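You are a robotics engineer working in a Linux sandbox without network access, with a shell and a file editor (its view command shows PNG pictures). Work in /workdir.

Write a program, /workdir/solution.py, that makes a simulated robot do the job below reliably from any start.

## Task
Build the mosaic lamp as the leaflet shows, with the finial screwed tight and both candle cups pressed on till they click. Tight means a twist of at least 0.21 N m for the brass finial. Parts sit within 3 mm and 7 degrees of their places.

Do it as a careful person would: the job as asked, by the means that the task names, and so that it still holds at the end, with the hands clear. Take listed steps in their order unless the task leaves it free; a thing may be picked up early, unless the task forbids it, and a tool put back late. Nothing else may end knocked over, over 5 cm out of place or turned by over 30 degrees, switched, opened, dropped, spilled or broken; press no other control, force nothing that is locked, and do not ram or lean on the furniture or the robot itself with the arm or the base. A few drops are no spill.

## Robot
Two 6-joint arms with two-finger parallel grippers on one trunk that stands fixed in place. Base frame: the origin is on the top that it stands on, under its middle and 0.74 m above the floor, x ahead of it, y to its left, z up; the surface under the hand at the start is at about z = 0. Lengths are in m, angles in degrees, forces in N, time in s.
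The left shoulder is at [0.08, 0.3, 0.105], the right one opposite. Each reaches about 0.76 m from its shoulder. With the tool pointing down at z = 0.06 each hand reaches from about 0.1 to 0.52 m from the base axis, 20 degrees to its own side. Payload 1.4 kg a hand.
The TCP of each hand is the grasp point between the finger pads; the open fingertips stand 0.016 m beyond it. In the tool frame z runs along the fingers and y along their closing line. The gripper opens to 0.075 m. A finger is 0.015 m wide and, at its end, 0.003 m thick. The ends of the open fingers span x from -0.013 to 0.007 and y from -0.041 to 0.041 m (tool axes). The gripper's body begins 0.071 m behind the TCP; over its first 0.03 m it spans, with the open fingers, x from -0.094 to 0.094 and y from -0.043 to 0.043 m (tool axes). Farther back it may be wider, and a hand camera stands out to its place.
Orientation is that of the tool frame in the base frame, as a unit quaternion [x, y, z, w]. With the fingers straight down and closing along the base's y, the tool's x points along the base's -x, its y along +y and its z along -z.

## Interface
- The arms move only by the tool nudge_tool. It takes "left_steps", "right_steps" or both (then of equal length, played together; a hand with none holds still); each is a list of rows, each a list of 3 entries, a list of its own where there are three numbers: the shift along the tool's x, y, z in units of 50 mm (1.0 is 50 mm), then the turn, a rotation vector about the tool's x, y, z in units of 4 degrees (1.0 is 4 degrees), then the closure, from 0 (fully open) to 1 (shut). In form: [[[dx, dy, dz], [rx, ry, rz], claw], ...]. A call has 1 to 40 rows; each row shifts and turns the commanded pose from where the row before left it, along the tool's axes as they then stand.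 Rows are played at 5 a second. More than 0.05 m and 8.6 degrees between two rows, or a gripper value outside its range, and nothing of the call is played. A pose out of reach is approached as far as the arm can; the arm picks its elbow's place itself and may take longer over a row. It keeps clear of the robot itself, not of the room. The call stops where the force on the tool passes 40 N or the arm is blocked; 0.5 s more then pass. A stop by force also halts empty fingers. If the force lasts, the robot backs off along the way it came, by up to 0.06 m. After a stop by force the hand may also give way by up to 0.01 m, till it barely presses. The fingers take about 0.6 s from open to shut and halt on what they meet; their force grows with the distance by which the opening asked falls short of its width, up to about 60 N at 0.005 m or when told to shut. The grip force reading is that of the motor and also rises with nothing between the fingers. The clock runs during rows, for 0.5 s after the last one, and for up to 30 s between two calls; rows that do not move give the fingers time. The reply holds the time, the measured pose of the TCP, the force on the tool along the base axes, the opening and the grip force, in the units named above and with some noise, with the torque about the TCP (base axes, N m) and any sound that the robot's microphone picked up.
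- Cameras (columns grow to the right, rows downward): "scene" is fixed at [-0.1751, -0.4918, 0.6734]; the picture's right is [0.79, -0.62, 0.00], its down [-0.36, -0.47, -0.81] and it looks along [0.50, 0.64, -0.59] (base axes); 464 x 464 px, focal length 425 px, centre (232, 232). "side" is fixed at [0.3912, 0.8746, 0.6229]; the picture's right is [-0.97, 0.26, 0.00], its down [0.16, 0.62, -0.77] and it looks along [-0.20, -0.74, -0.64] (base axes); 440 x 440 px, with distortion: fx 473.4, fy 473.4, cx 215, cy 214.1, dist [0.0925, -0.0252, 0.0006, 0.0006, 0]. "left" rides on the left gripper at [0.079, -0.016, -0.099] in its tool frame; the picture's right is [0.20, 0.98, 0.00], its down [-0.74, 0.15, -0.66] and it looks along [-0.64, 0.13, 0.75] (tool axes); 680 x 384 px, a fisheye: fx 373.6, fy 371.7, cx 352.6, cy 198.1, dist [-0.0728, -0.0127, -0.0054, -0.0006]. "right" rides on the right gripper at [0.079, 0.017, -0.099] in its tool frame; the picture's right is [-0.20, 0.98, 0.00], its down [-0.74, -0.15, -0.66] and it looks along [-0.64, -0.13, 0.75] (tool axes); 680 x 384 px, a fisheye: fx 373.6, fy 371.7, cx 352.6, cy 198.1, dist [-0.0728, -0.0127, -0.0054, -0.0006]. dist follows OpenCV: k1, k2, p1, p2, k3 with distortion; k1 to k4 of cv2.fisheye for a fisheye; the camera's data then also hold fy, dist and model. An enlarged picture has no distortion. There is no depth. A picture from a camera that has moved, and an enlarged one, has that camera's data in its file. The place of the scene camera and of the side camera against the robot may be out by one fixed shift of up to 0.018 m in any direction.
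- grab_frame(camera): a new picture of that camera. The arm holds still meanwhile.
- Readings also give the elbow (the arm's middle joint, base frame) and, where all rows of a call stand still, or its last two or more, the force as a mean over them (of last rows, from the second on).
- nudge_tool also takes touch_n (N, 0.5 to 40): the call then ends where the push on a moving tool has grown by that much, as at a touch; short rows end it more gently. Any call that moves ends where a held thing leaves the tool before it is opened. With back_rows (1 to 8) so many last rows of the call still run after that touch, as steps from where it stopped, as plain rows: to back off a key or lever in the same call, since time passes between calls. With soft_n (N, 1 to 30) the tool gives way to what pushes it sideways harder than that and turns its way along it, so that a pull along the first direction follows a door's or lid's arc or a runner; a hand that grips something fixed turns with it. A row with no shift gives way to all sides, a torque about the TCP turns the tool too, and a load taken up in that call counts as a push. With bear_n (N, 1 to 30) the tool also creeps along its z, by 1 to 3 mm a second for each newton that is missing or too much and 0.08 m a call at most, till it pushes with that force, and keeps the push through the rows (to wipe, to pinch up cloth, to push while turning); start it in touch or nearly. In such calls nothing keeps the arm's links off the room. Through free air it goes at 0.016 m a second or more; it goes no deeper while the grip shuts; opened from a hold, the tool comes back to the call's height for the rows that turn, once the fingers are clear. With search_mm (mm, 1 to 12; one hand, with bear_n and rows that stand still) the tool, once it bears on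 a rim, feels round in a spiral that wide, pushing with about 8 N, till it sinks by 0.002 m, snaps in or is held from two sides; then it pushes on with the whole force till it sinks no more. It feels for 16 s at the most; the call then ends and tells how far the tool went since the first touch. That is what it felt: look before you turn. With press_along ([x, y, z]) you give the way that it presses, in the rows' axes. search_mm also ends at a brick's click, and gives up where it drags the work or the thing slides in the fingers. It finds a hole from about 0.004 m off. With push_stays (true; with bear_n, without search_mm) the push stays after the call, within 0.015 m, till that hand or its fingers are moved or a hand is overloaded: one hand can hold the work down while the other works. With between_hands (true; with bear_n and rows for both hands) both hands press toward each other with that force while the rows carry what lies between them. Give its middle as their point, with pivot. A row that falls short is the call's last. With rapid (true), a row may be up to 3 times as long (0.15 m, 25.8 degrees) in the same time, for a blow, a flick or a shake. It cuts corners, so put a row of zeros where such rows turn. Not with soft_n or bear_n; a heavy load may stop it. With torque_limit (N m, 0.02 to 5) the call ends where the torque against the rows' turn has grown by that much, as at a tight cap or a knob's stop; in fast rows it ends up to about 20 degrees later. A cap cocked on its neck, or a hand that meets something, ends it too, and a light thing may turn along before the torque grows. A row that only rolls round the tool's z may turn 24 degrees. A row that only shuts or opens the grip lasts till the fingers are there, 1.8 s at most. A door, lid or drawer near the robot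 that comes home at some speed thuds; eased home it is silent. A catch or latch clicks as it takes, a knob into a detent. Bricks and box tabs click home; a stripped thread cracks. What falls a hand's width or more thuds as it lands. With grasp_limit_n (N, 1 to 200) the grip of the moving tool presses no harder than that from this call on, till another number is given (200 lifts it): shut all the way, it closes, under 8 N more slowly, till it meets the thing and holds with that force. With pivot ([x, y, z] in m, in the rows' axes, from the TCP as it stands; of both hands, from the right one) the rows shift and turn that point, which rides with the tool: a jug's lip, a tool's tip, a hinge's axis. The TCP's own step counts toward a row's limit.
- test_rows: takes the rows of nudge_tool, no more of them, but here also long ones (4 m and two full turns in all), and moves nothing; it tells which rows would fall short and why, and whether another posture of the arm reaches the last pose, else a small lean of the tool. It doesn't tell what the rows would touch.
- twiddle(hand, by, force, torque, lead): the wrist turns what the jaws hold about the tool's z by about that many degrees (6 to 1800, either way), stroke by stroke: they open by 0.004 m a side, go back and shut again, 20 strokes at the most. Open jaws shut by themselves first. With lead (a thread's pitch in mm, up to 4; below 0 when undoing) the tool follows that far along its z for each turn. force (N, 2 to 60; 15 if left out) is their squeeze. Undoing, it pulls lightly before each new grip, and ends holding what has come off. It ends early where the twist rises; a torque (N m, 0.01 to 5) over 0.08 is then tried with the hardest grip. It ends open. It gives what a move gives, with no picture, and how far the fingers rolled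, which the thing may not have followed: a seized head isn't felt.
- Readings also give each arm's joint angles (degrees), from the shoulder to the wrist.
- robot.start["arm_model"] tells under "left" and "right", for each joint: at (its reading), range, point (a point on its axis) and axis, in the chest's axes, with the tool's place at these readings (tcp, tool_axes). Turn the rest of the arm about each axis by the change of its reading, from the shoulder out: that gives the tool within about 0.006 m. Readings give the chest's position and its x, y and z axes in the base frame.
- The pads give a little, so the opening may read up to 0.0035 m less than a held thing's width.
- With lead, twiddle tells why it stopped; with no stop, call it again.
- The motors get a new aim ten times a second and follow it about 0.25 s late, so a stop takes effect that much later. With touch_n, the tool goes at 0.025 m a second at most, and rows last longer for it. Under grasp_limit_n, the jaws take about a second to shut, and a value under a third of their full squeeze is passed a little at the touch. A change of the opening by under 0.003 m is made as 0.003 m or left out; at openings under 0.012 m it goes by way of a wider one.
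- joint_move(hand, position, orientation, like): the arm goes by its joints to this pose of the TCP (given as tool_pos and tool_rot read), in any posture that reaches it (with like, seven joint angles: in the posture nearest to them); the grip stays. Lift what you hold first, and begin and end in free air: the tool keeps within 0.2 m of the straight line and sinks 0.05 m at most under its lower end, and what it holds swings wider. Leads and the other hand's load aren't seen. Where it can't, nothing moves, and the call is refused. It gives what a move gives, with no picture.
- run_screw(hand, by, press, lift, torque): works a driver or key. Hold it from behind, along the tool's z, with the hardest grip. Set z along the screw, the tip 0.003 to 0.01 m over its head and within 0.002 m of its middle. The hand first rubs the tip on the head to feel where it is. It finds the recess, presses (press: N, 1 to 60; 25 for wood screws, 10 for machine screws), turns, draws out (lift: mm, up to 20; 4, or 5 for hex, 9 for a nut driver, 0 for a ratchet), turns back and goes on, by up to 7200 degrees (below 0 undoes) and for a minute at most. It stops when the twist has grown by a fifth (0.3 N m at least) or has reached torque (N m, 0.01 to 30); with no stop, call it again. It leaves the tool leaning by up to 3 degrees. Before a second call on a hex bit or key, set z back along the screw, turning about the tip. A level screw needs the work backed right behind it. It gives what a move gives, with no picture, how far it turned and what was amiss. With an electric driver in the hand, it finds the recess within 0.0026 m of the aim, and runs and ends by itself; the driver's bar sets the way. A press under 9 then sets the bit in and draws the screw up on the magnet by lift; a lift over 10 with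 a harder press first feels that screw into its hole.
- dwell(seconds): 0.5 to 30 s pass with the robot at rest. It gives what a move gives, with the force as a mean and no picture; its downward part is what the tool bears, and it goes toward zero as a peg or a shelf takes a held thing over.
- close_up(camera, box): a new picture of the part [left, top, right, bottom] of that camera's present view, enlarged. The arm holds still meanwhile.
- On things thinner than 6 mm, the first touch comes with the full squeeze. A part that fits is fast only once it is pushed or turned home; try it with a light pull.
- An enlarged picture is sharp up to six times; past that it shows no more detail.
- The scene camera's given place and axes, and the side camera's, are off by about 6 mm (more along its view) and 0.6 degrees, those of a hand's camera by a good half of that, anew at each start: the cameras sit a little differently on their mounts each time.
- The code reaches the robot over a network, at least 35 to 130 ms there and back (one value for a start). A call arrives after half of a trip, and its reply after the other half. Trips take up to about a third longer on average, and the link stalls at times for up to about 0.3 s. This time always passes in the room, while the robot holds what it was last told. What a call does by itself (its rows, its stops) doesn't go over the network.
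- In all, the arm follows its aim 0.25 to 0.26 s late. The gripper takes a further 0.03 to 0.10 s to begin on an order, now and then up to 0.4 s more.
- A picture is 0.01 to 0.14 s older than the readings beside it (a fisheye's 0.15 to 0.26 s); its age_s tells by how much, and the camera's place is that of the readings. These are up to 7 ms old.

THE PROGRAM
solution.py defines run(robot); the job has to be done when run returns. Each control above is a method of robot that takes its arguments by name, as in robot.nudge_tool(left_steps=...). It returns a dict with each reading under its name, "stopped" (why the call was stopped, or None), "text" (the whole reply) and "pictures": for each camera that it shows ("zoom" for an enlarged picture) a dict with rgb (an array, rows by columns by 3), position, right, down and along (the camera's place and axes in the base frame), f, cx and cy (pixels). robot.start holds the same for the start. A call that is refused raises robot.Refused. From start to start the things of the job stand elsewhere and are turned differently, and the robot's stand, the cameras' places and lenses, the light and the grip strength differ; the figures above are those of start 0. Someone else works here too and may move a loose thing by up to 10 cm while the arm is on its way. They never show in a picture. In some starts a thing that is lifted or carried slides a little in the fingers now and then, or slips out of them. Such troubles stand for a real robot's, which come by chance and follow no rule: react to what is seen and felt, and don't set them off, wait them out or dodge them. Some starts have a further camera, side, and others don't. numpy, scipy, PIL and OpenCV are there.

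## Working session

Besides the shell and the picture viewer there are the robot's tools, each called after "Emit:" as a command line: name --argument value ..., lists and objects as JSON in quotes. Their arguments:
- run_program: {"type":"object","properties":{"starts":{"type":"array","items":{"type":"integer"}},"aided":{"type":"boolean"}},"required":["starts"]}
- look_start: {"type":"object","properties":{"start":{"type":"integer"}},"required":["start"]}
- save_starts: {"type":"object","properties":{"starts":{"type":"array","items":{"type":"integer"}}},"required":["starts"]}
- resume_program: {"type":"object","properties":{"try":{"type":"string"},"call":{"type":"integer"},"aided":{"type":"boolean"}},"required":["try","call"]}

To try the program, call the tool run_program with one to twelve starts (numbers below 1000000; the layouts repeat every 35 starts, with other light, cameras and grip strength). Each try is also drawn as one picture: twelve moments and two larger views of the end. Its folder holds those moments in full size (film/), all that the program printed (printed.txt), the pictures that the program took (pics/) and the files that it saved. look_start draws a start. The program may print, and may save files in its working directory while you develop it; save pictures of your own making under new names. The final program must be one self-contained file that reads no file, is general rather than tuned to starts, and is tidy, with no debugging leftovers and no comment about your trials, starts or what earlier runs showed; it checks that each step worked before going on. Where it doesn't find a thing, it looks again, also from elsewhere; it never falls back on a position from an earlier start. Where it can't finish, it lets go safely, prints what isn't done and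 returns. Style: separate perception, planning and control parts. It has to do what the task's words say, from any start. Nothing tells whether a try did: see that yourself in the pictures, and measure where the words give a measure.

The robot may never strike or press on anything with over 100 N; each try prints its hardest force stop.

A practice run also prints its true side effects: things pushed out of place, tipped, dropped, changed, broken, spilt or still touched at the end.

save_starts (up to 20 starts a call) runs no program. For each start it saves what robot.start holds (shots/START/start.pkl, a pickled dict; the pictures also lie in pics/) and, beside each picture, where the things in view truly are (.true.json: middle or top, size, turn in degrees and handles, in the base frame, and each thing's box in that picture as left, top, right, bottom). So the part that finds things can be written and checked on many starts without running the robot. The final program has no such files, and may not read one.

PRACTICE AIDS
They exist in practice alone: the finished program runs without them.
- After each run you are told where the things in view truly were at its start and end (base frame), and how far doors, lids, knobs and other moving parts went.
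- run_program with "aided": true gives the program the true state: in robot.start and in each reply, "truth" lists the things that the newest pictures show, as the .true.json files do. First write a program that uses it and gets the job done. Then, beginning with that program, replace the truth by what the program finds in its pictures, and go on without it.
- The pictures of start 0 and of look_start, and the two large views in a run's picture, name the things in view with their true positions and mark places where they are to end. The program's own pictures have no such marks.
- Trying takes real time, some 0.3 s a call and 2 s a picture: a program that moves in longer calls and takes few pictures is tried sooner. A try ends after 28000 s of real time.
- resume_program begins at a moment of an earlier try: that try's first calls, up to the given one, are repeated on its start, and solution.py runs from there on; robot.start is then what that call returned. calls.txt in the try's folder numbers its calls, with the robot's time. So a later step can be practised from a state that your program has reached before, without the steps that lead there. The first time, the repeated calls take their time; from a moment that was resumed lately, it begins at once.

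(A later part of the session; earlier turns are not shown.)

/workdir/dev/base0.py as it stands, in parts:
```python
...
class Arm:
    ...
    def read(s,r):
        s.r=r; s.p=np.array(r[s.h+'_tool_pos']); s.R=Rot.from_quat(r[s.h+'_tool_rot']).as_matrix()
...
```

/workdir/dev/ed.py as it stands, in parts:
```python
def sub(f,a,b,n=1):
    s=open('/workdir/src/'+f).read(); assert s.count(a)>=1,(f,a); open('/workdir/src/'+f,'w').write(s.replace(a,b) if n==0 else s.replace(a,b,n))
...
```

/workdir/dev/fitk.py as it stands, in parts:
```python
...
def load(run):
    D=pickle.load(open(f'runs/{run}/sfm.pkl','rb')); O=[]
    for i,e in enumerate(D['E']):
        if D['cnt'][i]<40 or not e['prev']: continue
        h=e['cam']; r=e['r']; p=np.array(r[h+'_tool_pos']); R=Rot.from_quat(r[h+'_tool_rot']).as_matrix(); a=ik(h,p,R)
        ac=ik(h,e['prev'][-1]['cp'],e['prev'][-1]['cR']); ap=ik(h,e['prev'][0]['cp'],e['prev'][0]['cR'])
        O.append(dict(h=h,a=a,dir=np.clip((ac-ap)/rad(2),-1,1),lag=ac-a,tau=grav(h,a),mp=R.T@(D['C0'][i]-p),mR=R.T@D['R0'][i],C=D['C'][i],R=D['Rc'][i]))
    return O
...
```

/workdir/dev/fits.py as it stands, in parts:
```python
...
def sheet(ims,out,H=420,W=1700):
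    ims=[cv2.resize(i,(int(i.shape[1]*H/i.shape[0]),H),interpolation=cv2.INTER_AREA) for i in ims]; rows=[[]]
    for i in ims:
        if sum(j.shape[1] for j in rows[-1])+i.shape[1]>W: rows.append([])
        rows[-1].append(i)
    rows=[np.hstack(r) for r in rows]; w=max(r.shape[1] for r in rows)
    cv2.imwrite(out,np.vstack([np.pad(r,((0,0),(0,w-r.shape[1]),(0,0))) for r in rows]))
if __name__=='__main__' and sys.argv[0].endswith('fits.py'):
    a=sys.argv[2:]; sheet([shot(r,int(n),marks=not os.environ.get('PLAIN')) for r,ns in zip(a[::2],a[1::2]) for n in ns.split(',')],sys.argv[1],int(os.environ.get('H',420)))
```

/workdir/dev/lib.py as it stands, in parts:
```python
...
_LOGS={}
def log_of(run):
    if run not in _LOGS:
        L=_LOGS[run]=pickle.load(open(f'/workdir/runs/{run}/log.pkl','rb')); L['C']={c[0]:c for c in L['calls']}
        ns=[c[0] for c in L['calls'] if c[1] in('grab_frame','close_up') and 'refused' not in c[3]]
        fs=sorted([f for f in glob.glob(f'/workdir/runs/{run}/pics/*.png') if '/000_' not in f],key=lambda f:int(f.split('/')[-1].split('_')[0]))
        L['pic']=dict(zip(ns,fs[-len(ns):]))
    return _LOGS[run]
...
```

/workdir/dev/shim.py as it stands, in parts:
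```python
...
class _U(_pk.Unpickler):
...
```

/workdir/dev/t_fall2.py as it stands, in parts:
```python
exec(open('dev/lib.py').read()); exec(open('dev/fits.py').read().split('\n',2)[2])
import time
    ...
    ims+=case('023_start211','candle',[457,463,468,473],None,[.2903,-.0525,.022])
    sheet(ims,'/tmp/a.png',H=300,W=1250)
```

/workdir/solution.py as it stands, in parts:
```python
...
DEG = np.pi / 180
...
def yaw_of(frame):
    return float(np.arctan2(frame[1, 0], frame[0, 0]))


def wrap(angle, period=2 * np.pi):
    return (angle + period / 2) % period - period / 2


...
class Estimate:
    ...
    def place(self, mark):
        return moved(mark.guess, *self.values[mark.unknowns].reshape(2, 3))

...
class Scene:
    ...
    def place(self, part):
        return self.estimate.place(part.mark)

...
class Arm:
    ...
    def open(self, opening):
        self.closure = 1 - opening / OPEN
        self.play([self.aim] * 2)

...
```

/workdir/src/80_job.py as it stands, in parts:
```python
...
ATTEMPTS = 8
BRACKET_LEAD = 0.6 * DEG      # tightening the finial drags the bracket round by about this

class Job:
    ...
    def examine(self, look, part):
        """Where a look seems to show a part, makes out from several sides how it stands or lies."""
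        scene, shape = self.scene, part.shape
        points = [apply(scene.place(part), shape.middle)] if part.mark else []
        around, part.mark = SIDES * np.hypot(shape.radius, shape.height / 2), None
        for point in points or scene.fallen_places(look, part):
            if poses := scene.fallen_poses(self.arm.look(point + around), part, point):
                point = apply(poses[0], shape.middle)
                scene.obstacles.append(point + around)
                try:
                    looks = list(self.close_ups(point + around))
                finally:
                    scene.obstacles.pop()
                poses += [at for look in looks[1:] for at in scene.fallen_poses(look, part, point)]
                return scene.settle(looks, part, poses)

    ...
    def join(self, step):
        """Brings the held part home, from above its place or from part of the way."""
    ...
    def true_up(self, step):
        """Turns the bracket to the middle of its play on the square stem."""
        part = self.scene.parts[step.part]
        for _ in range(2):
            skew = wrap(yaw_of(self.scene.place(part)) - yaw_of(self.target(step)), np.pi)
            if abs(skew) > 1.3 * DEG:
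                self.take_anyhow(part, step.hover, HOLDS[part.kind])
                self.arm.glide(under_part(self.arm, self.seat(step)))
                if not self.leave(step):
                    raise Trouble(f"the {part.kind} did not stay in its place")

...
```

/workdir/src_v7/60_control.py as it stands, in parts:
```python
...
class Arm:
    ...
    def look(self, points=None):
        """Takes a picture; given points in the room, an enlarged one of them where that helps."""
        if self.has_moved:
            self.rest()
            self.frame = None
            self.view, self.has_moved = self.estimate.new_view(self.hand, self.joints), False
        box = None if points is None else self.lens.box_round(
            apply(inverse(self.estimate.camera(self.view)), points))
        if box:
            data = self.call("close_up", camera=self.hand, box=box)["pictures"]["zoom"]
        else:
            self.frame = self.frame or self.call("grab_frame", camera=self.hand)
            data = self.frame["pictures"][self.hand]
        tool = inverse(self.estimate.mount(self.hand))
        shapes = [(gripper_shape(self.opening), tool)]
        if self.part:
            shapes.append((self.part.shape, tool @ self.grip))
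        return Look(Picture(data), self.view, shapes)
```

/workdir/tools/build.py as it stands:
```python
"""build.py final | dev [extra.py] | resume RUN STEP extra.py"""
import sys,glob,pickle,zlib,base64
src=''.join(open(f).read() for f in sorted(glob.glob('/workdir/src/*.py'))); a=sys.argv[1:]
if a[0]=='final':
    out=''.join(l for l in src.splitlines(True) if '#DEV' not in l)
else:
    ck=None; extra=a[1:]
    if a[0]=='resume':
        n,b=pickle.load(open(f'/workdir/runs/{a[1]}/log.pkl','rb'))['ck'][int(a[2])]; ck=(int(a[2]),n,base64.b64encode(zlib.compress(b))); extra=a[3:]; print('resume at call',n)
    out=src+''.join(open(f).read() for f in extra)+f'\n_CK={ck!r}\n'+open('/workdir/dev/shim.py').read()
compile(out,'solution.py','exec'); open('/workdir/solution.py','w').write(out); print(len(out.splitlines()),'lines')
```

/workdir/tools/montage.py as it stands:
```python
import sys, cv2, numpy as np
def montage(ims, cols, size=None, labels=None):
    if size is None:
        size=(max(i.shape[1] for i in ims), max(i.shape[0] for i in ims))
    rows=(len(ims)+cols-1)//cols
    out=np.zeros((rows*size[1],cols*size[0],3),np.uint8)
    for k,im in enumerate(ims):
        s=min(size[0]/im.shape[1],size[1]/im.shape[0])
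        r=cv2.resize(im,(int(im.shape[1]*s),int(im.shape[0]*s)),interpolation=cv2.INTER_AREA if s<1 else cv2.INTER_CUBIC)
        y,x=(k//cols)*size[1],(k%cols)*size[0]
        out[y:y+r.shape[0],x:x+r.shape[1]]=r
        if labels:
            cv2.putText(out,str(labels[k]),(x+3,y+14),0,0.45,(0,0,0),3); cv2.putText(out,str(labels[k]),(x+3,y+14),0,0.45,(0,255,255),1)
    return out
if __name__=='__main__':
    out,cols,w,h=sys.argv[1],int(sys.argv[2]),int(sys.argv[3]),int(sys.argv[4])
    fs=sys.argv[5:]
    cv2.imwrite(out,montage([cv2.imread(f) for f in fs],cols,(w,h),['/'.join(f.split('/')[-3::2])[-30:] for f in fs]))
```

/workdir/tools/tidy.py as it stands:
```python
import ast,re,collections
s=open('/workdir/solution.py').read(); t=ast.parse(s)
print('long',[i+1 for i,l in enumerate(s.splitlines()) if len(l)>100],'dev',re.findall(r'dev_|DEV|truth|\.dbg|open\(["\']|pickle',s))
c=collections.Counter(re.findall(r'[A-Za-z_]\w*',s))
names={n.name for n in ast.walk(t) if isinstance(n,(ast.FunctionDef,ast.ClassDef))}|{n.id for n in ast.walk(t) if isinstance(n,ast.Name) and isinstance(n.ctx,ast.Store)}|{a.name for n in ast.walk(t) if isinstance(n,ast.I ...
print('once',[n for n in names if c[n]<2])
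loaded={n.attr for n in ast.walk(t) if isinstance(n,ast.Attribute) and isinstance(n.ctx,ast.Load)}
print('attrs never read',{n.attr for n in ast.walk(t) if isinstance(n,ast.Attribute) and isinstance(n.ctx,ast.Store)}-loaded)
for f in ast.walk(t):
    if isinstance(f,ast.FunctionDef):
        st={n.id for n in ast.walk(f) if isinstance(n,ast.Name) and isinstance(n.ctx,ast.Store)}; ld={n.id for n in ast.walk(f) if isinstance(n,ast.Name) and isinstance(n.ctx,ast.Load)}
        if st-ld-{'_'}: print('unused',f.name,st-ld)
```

```bash
cd /workdir && cp solution.py dev/final_candidate_3.py && rm -rf src_v7 && cp -r src src_v7
awk 'NF>4' runs/027_start3025/calls.txt | head -5; cat > dev/t_yaw.py <<'E'
exec(open('dev/lib.py').read())
import os
for run in sys.argv[1:]:
    run=os.path.basename(run); L=log_of(run); o=[]
    for k in (4,8,11):
        _D['robot']=None; job=_U(_io.BytesIO(L['ck'][k][1])).load(); sc=job.scene
        o.append(wrap(yaw_of(sc.place(sc.parts[4]))-90*DEG,np.pi)/DEG)
    T=[c[3]['truth'] for c in L['calls'] if c[3].get('truth')][-12:]; cups=next((c for c in(sorted([t['centre'] for t in tt if 'cup' in t['name']],key=lambda c:c[1]) for tt in T[::-1]) if len(c)==2),None)
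    st=[(round(float(e[2].split()[3]),1),round(float(e[2].split()[4]),2)) for e in L['ev'] if e[0]=='say' and '] stem' in e[2]]
    print(run,'stem %.2f placed %.2f later %.2f true %s'%(sc.stem_yaw/DEG,o[0],o[2],cups and '%.2f'%((cups[0][0]-cups[1][0])/.16/DEG)),st); _LOGS.clear()
E
python3 dev/t_yaw.py runs/026_* runs/019_start13[5-9] runs/019_start14*
```

```text
026_start2001 stem -0.56 placed -0.19 later -0.88 true -0.72 [(-0.5, 0.93), (-0.6, 0.9), (1.3, 0.8), (-1.9, 0.83)]
026_start2030 stem 0.02 placed 0.55 later -0.19 true -0.36 [(-2.0, 0.71), (-0.6, 0.72), (2.5, 0.82), (-1.1, 0.86)]
026_start2032 stem 0.30 placed 0.39 later 0.11 true -0.36 [(-1.6, 0.73), (0.0, 0.67), (2.2, 0.86), (-1.1, 0.86)]
026_start2034 stem 0.66 placed 1.42 later 1.11 true 0.00 [(0.6, 0.92), (2.5, 0.79), (0.6, 0.89), (-0.6, 0.81)]
026_start2038 stem -1.36 placed -1.09 later -1.75 true -0.36 [(-1.6, 0.91), (-1.1, 0.87), (-0.2, 0.81), (-2.4, 0.82)]
026_start2042 stem -0.27 placed 0.31 later -0.34 true 0.00 [(-0.3, 0.92), (-0.3, 0.88), (1.0, 0.79), (-1.1, 0.83)]
026_start2047 stem -0.39 placed 0.05 later -0.16 true -0.36 [(-0.4, 0.9), (-0.5, 0.85), (0.8, 0.8), (-1.8, 0.78)]
026_start2053 stem 0.12 placed 0.43 later -0.08 true -0.72 [(0.0, 0.92), (1.6, 0.81), (0.2, 0.88), (-1.1, 0.82)]
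019_start135 stem -0.57 placed -0.10 later -0.79 true -0.72 [(-0.8, 0.88), (-1.0, 0.81), (0.9, 0.81), (-1.6, 0.75)]
019_start136 stem -1.28 placed -0.82 later -1.27 true -0.72 [(-3.0, 0.83), (-0.7, 0.88), (0.9, 0.78), (-1.9, 0.82)]
019_start137 stem 0.29 placed 0.83 later 0.44 true -0.36 [(-0.1, 0.9), (2.1, 0.82), (0.4, 0.84), (-1.0, 0.82)]
019_start138 stem 0.22 placed 0.92 later 0.48 true 0.00 [(0.4, 0.89), (1.6, 0.8), (-0.2, 0.87), (-0.9, 0.78)]
019_start139 stem -0.02 placed 0.58 later 0.38 true 0.00 [(-0.2, 0.91), (1.5, 0.83), (-0.3, 0.86), (-1.2, 0.8)]
019_start140 stem -0.11 placed 0.32 later 0.15 true -0.36 [(-2.3, 0.7), (-0.8, 0.79), (2.2, 0.83), (-1.1, 0.86)]
019_start141 stem -0.21 placed 0.10 later -0.43 true -0.36 [(-1.8, 0.68), (-0.8, 0.74), (1.8, 0.82), (-1.5, 0.82)]
019_start142 stem 0.46 placed 0.97 later 0.36 true 0.00 [(-1.7, 0.73), (0.3, 0.7), (2.0, 0.85), (-1.2, 0.78)]
019_start144 stem 0.62 placed 1.05 later 0.73 true 0.00 [(-0.2, 0.89), (2.7, 0.84), (0.3, 0.86), (-0.9, 0.75)]
019_start145 stem 0.13 placed 0.77 later 0.27 true -0.36 [(-1.1, 0.81), (1.8, 0.79), (0.2, 0.86), (-0.6, 0.76)]
019_start147 stem -0.38 placed -0.16 later -0.45 true -0.36 [(-2.7, 0.67), (-1.1, 0.75), (2.0, 0.81), (-1.6, 0.83)]
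019_start149 stem -0.37 placed 0.18 later -0.35 true 0.00 [(-0.6, 0.91), (-0.5, 0.87), (0.9, 0.83), (-1.2, 0.78)]
```

```bash
cd /workdir && python3 - <<'E'
import glob,cv2,numpy as np
R='runs/027_start3025'
C=[l.split() for l in open(R+'/calls.txt')]; C=[c for c in C if len(c)>3 and c[0].isdigit()]
pn=[int(c[0]) for c in C if c[3] in('grab_frame','close_up')]
fs=sorted([f for f in glob.glob(R+'/pics/*.png') if '/000_' not in f],key=lambda f:int(f.split('/')[-1].split('_')[0]))
print(' '.join('%s%s:%.1f'%(c[0],c[3][0],float(c[1])-float(p[1])) for p,c in zip(C,C[1:]) if 215<int(c[0])<275))
ims=[]
for n,f in zip(pn,fs):
    if 215<n<275: im=cv2.imread(f); cv2.putText(im,str(n),(10,60),0,2,(0,0,255),4); ims.append(im)
exec(open('dev/fits.py').read().split('\n',2)[2].split("if __name__")[0]); sheet(ims,'/tmp/a.png',H=200,W=1300)
E
```

```text
216n:1.7 217n:1.6 218n:1.8 219n:1.8 220n:1.2 221n:2.2 222n:1.1 223n:1.7 224n:0.8 225g:0.0 226c:0.4 227t:1.9 228t:0.0 229t:0.1 230t:0.0 231t:0.1 232t:0.1 233t:0.0 234t:0.1 235t:0.0 236n:3.6 237t:1.2 238n:7.0 239n:3.5 240n:0.7 241c:0.1 242n:2.2 243n:1.5 244n:0.8 245c:0.0 246n:1.6 247n:1.2 248n:1.3 249n:2.0 250n:2.0 251n:5.6 252n:0.8 253g:0.0 254c:0.6 255n:1.3 256n:1.2 257n:1.2 258n:1.2 259n:1.8 260n:1.6 261n:1.5 262n:1.4 263n:1.2 264n:2.1 265n:1.1 266n:0.8 267c:0.0 268n:5.2 269n:5.4 270n:0.9 271c:0.1 272n:2.0 273n:1.6 274n:0.8
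```

View /tmp/a.png

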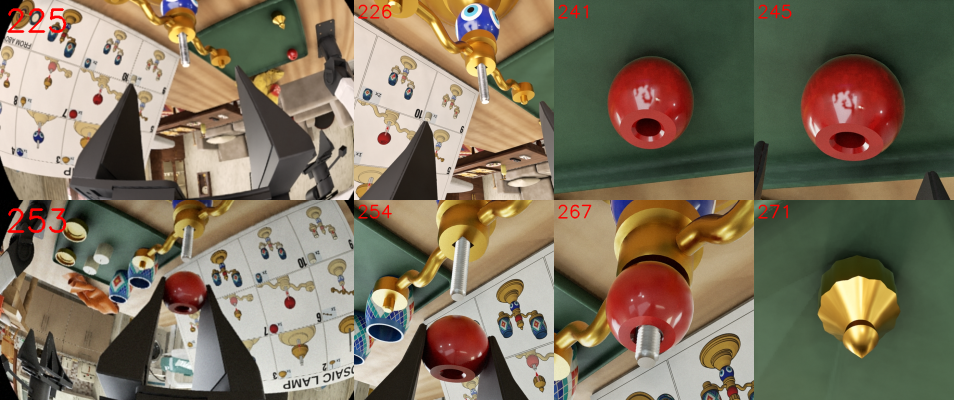

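```bash
cd /workdir && cat > solution.py <<'E'
def run(robot):
    print(robot.start["stopped"]); print("\n".join(l for l in robot.start["text"].split("\n") if not l.startswith(("chest","left_c","left_m","left_o","left_f","left_e"))))
E
```

```text
(no output)
```

Emit:
resume_program --try "027_start3025" --call 236

```text
start 3025: the program ran to its end; ended at 378 s after 0 calls; force stops 0; side effects: none; picture: runs/028_start3025/film.png
truly, at the start (base frame, m): brass bell middle [0.335, 0.27, 0.02], turned -90.0 degrees; blue eye bead middle [0.185, 0.19, 0.021], turned -90.0 degrees; brass collar middle [0.335, 0.11, 0.01], turned -90.0 degrees; two-armed bracket middle [0.26, 0.195, 0.016], turned -90.0 degrees; red bead middle [0.185, 0.275, 0.016], turned -90.0 degrees; votive candle middle [0.261, -0.316, 0.02], turned 26.0 degrees; mosaic shade middle [0.342, -0.275, 0.039], turned -89.0 degrees; votive candle middle [0.253, -0.38, 0.02], turned -69.0 degrees; mosaic shade middle [0.344, -0.385, 0.039], turned -89.0 degrees; brass finial middle [0.185, 0.11, 0.024], turned 90.0 degrees; candle cup middle [0.18, -0.277, 0.018], turned 91.0 degrees; candle cup middle [0.182, -0.387, 0.018], turned 91.0 degrees; yellow t-shirt middle [0.335, 0.434, 0.035], its own corners (two of the hem, then the upper outer ends) [[0.356, 0.344, 0.014], [0.369, 0.429, 0.002], [0.407, 0.504, 0.001], [0.245, 0.395, 0.004]], the middle of its top edge [0.294, 0.52, 0.004], 22% lying open; green shade tray middle [0.263, -0.331, 0.007], turned -89.0 degrees; green stem tray middle [0.26, 0.195, 0.007], turned -90.0 degrees; lamp leaflet middle [0.513, -0.105, 0.133], turned -91.0 degrees
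truly, at the end (base frame, m): brass bell middle [0.284, -0.07, 0.046], turned -169.0 degrees; blue eye bead middle [0.285, -0.069, 0.079], turned 120.0 degrees; brass collar middle [0.286, -0.07, 0.102], turned -69.0 degrees; two-armed bracket middle [0.285, -0.07, 0.12], turned -90.0 degrees; red bead middle [0.185, 0.275, 0.016], turned -90.0 degrees; votive candle middle [0.261, -0.316, 0.02], turned 26.0 degrees; mosaic shade middle [0.342, -0.275, 0.039], turned -89.0 degrees; votive candle middle [0.253, -0.38, 0.02], turned -69.0 degrees; mosaic shade middle [0.344, -0.385, 0.039], turned -89.0 degrees; brass finial middle [0.185, 0.11, 0.024], turned 90.0 degrees; candle cup middle [0.18, -0.277, 0.018], turned 91.0 degrees; candle cup middle [0.182, -0.387, 0.018], turned 91.0 degrees; green stem tray middle [0.26, 0.195, 0.007], turned -90.0 degrees; yellow t-shirt middle [0.335, 0.434, 0.035], its own corners (two of the hem, then the upper outer ends) [[0.356, 0.344, 0.014], [0.369, 0.429, 0.002], [0.407, 0.504, 0.001], [0.245, 0.395, 0.004]], the middle of its top edge [0.294, 0.52, 0.004], 22% lying open; lamp foot middle [0.285, -0.07, 0.08], turned -90.0 degrees
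None
time: 378.1
left_tool_pos: [0.18, 0.4198, 0.2245]
left_tool_rot: [-0.382, 0.907, 0.07, 0.161]
left_joint angles: [-44.7, -25.4, 0.0, 100.3, 84.9, 90.5, 0.8]
right_tool_pos: [0.1622, 0.2903, 0.1223]
right_tool_rot: [-0.591, 0.715, 0.255, 0.271]
right_contact_force: [0.2, -0.8, 0.0]
right_moment: [0.0, 0.0, 0.03]
right_opening: 0.0749
right_finger_force: 0.0
right_joint angles: [79.4, 48.3, 0.0, 45.1, 43.0, 87.6, 1.2]
right_elbow: [0.0999, -0.0872, 0.281]
right hand out of reach, approached as far as the arm can: row 15 (row 15: the arm would meet the other arm; short by 0.007 m and 1.0 degrees)
right joints allow a turn about the tool's z of: [80.0, 0.0]
```

```bash
cd /workdir && python3 tools/build.py final && md5sum solution.py
```

```text
2289 lines
232f2cd410aae4b44e62d468b774aaed  solution.py
```

```bash
cd /workdir && python3 - <<'E'
exec(open('dev/ed.py').read())
sub('80_job.py','BRACKET_LEAD = 0.6 * DEG      # tightening the finial drags the bracket round by about this','BRACKET_LEAD = 0.9 * DEG      # allows for the finial dragging the bracket round as it tightens')
sub('80_job.py','if abs(skew) > 1.3 * DEG:','if abs(skew) > DEG:')
E
python3 tools/build.py final && python3 tools/tidy.py && diff dev/final_candidate_3.py solution.py; md5sum solution.py
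```

```text
2289 lines
long [] dev []
once ['run']
attrs never read set()
1847c1847
< BRACKET_LEAD = 0.6 * DEG      # tightening the finial drags the bracket round by about this
---
> BRACKET_LEAD = 0.9 * DEG      # allows for the finial dragging the bracket round as it tightens
2190c2190
<             if abs(skew) > 1.3 * DEG:
---
>             if abs(skew) > DEG:
18c98ea5ba4f14ca84c5c10c0efefffe  solution.py
```

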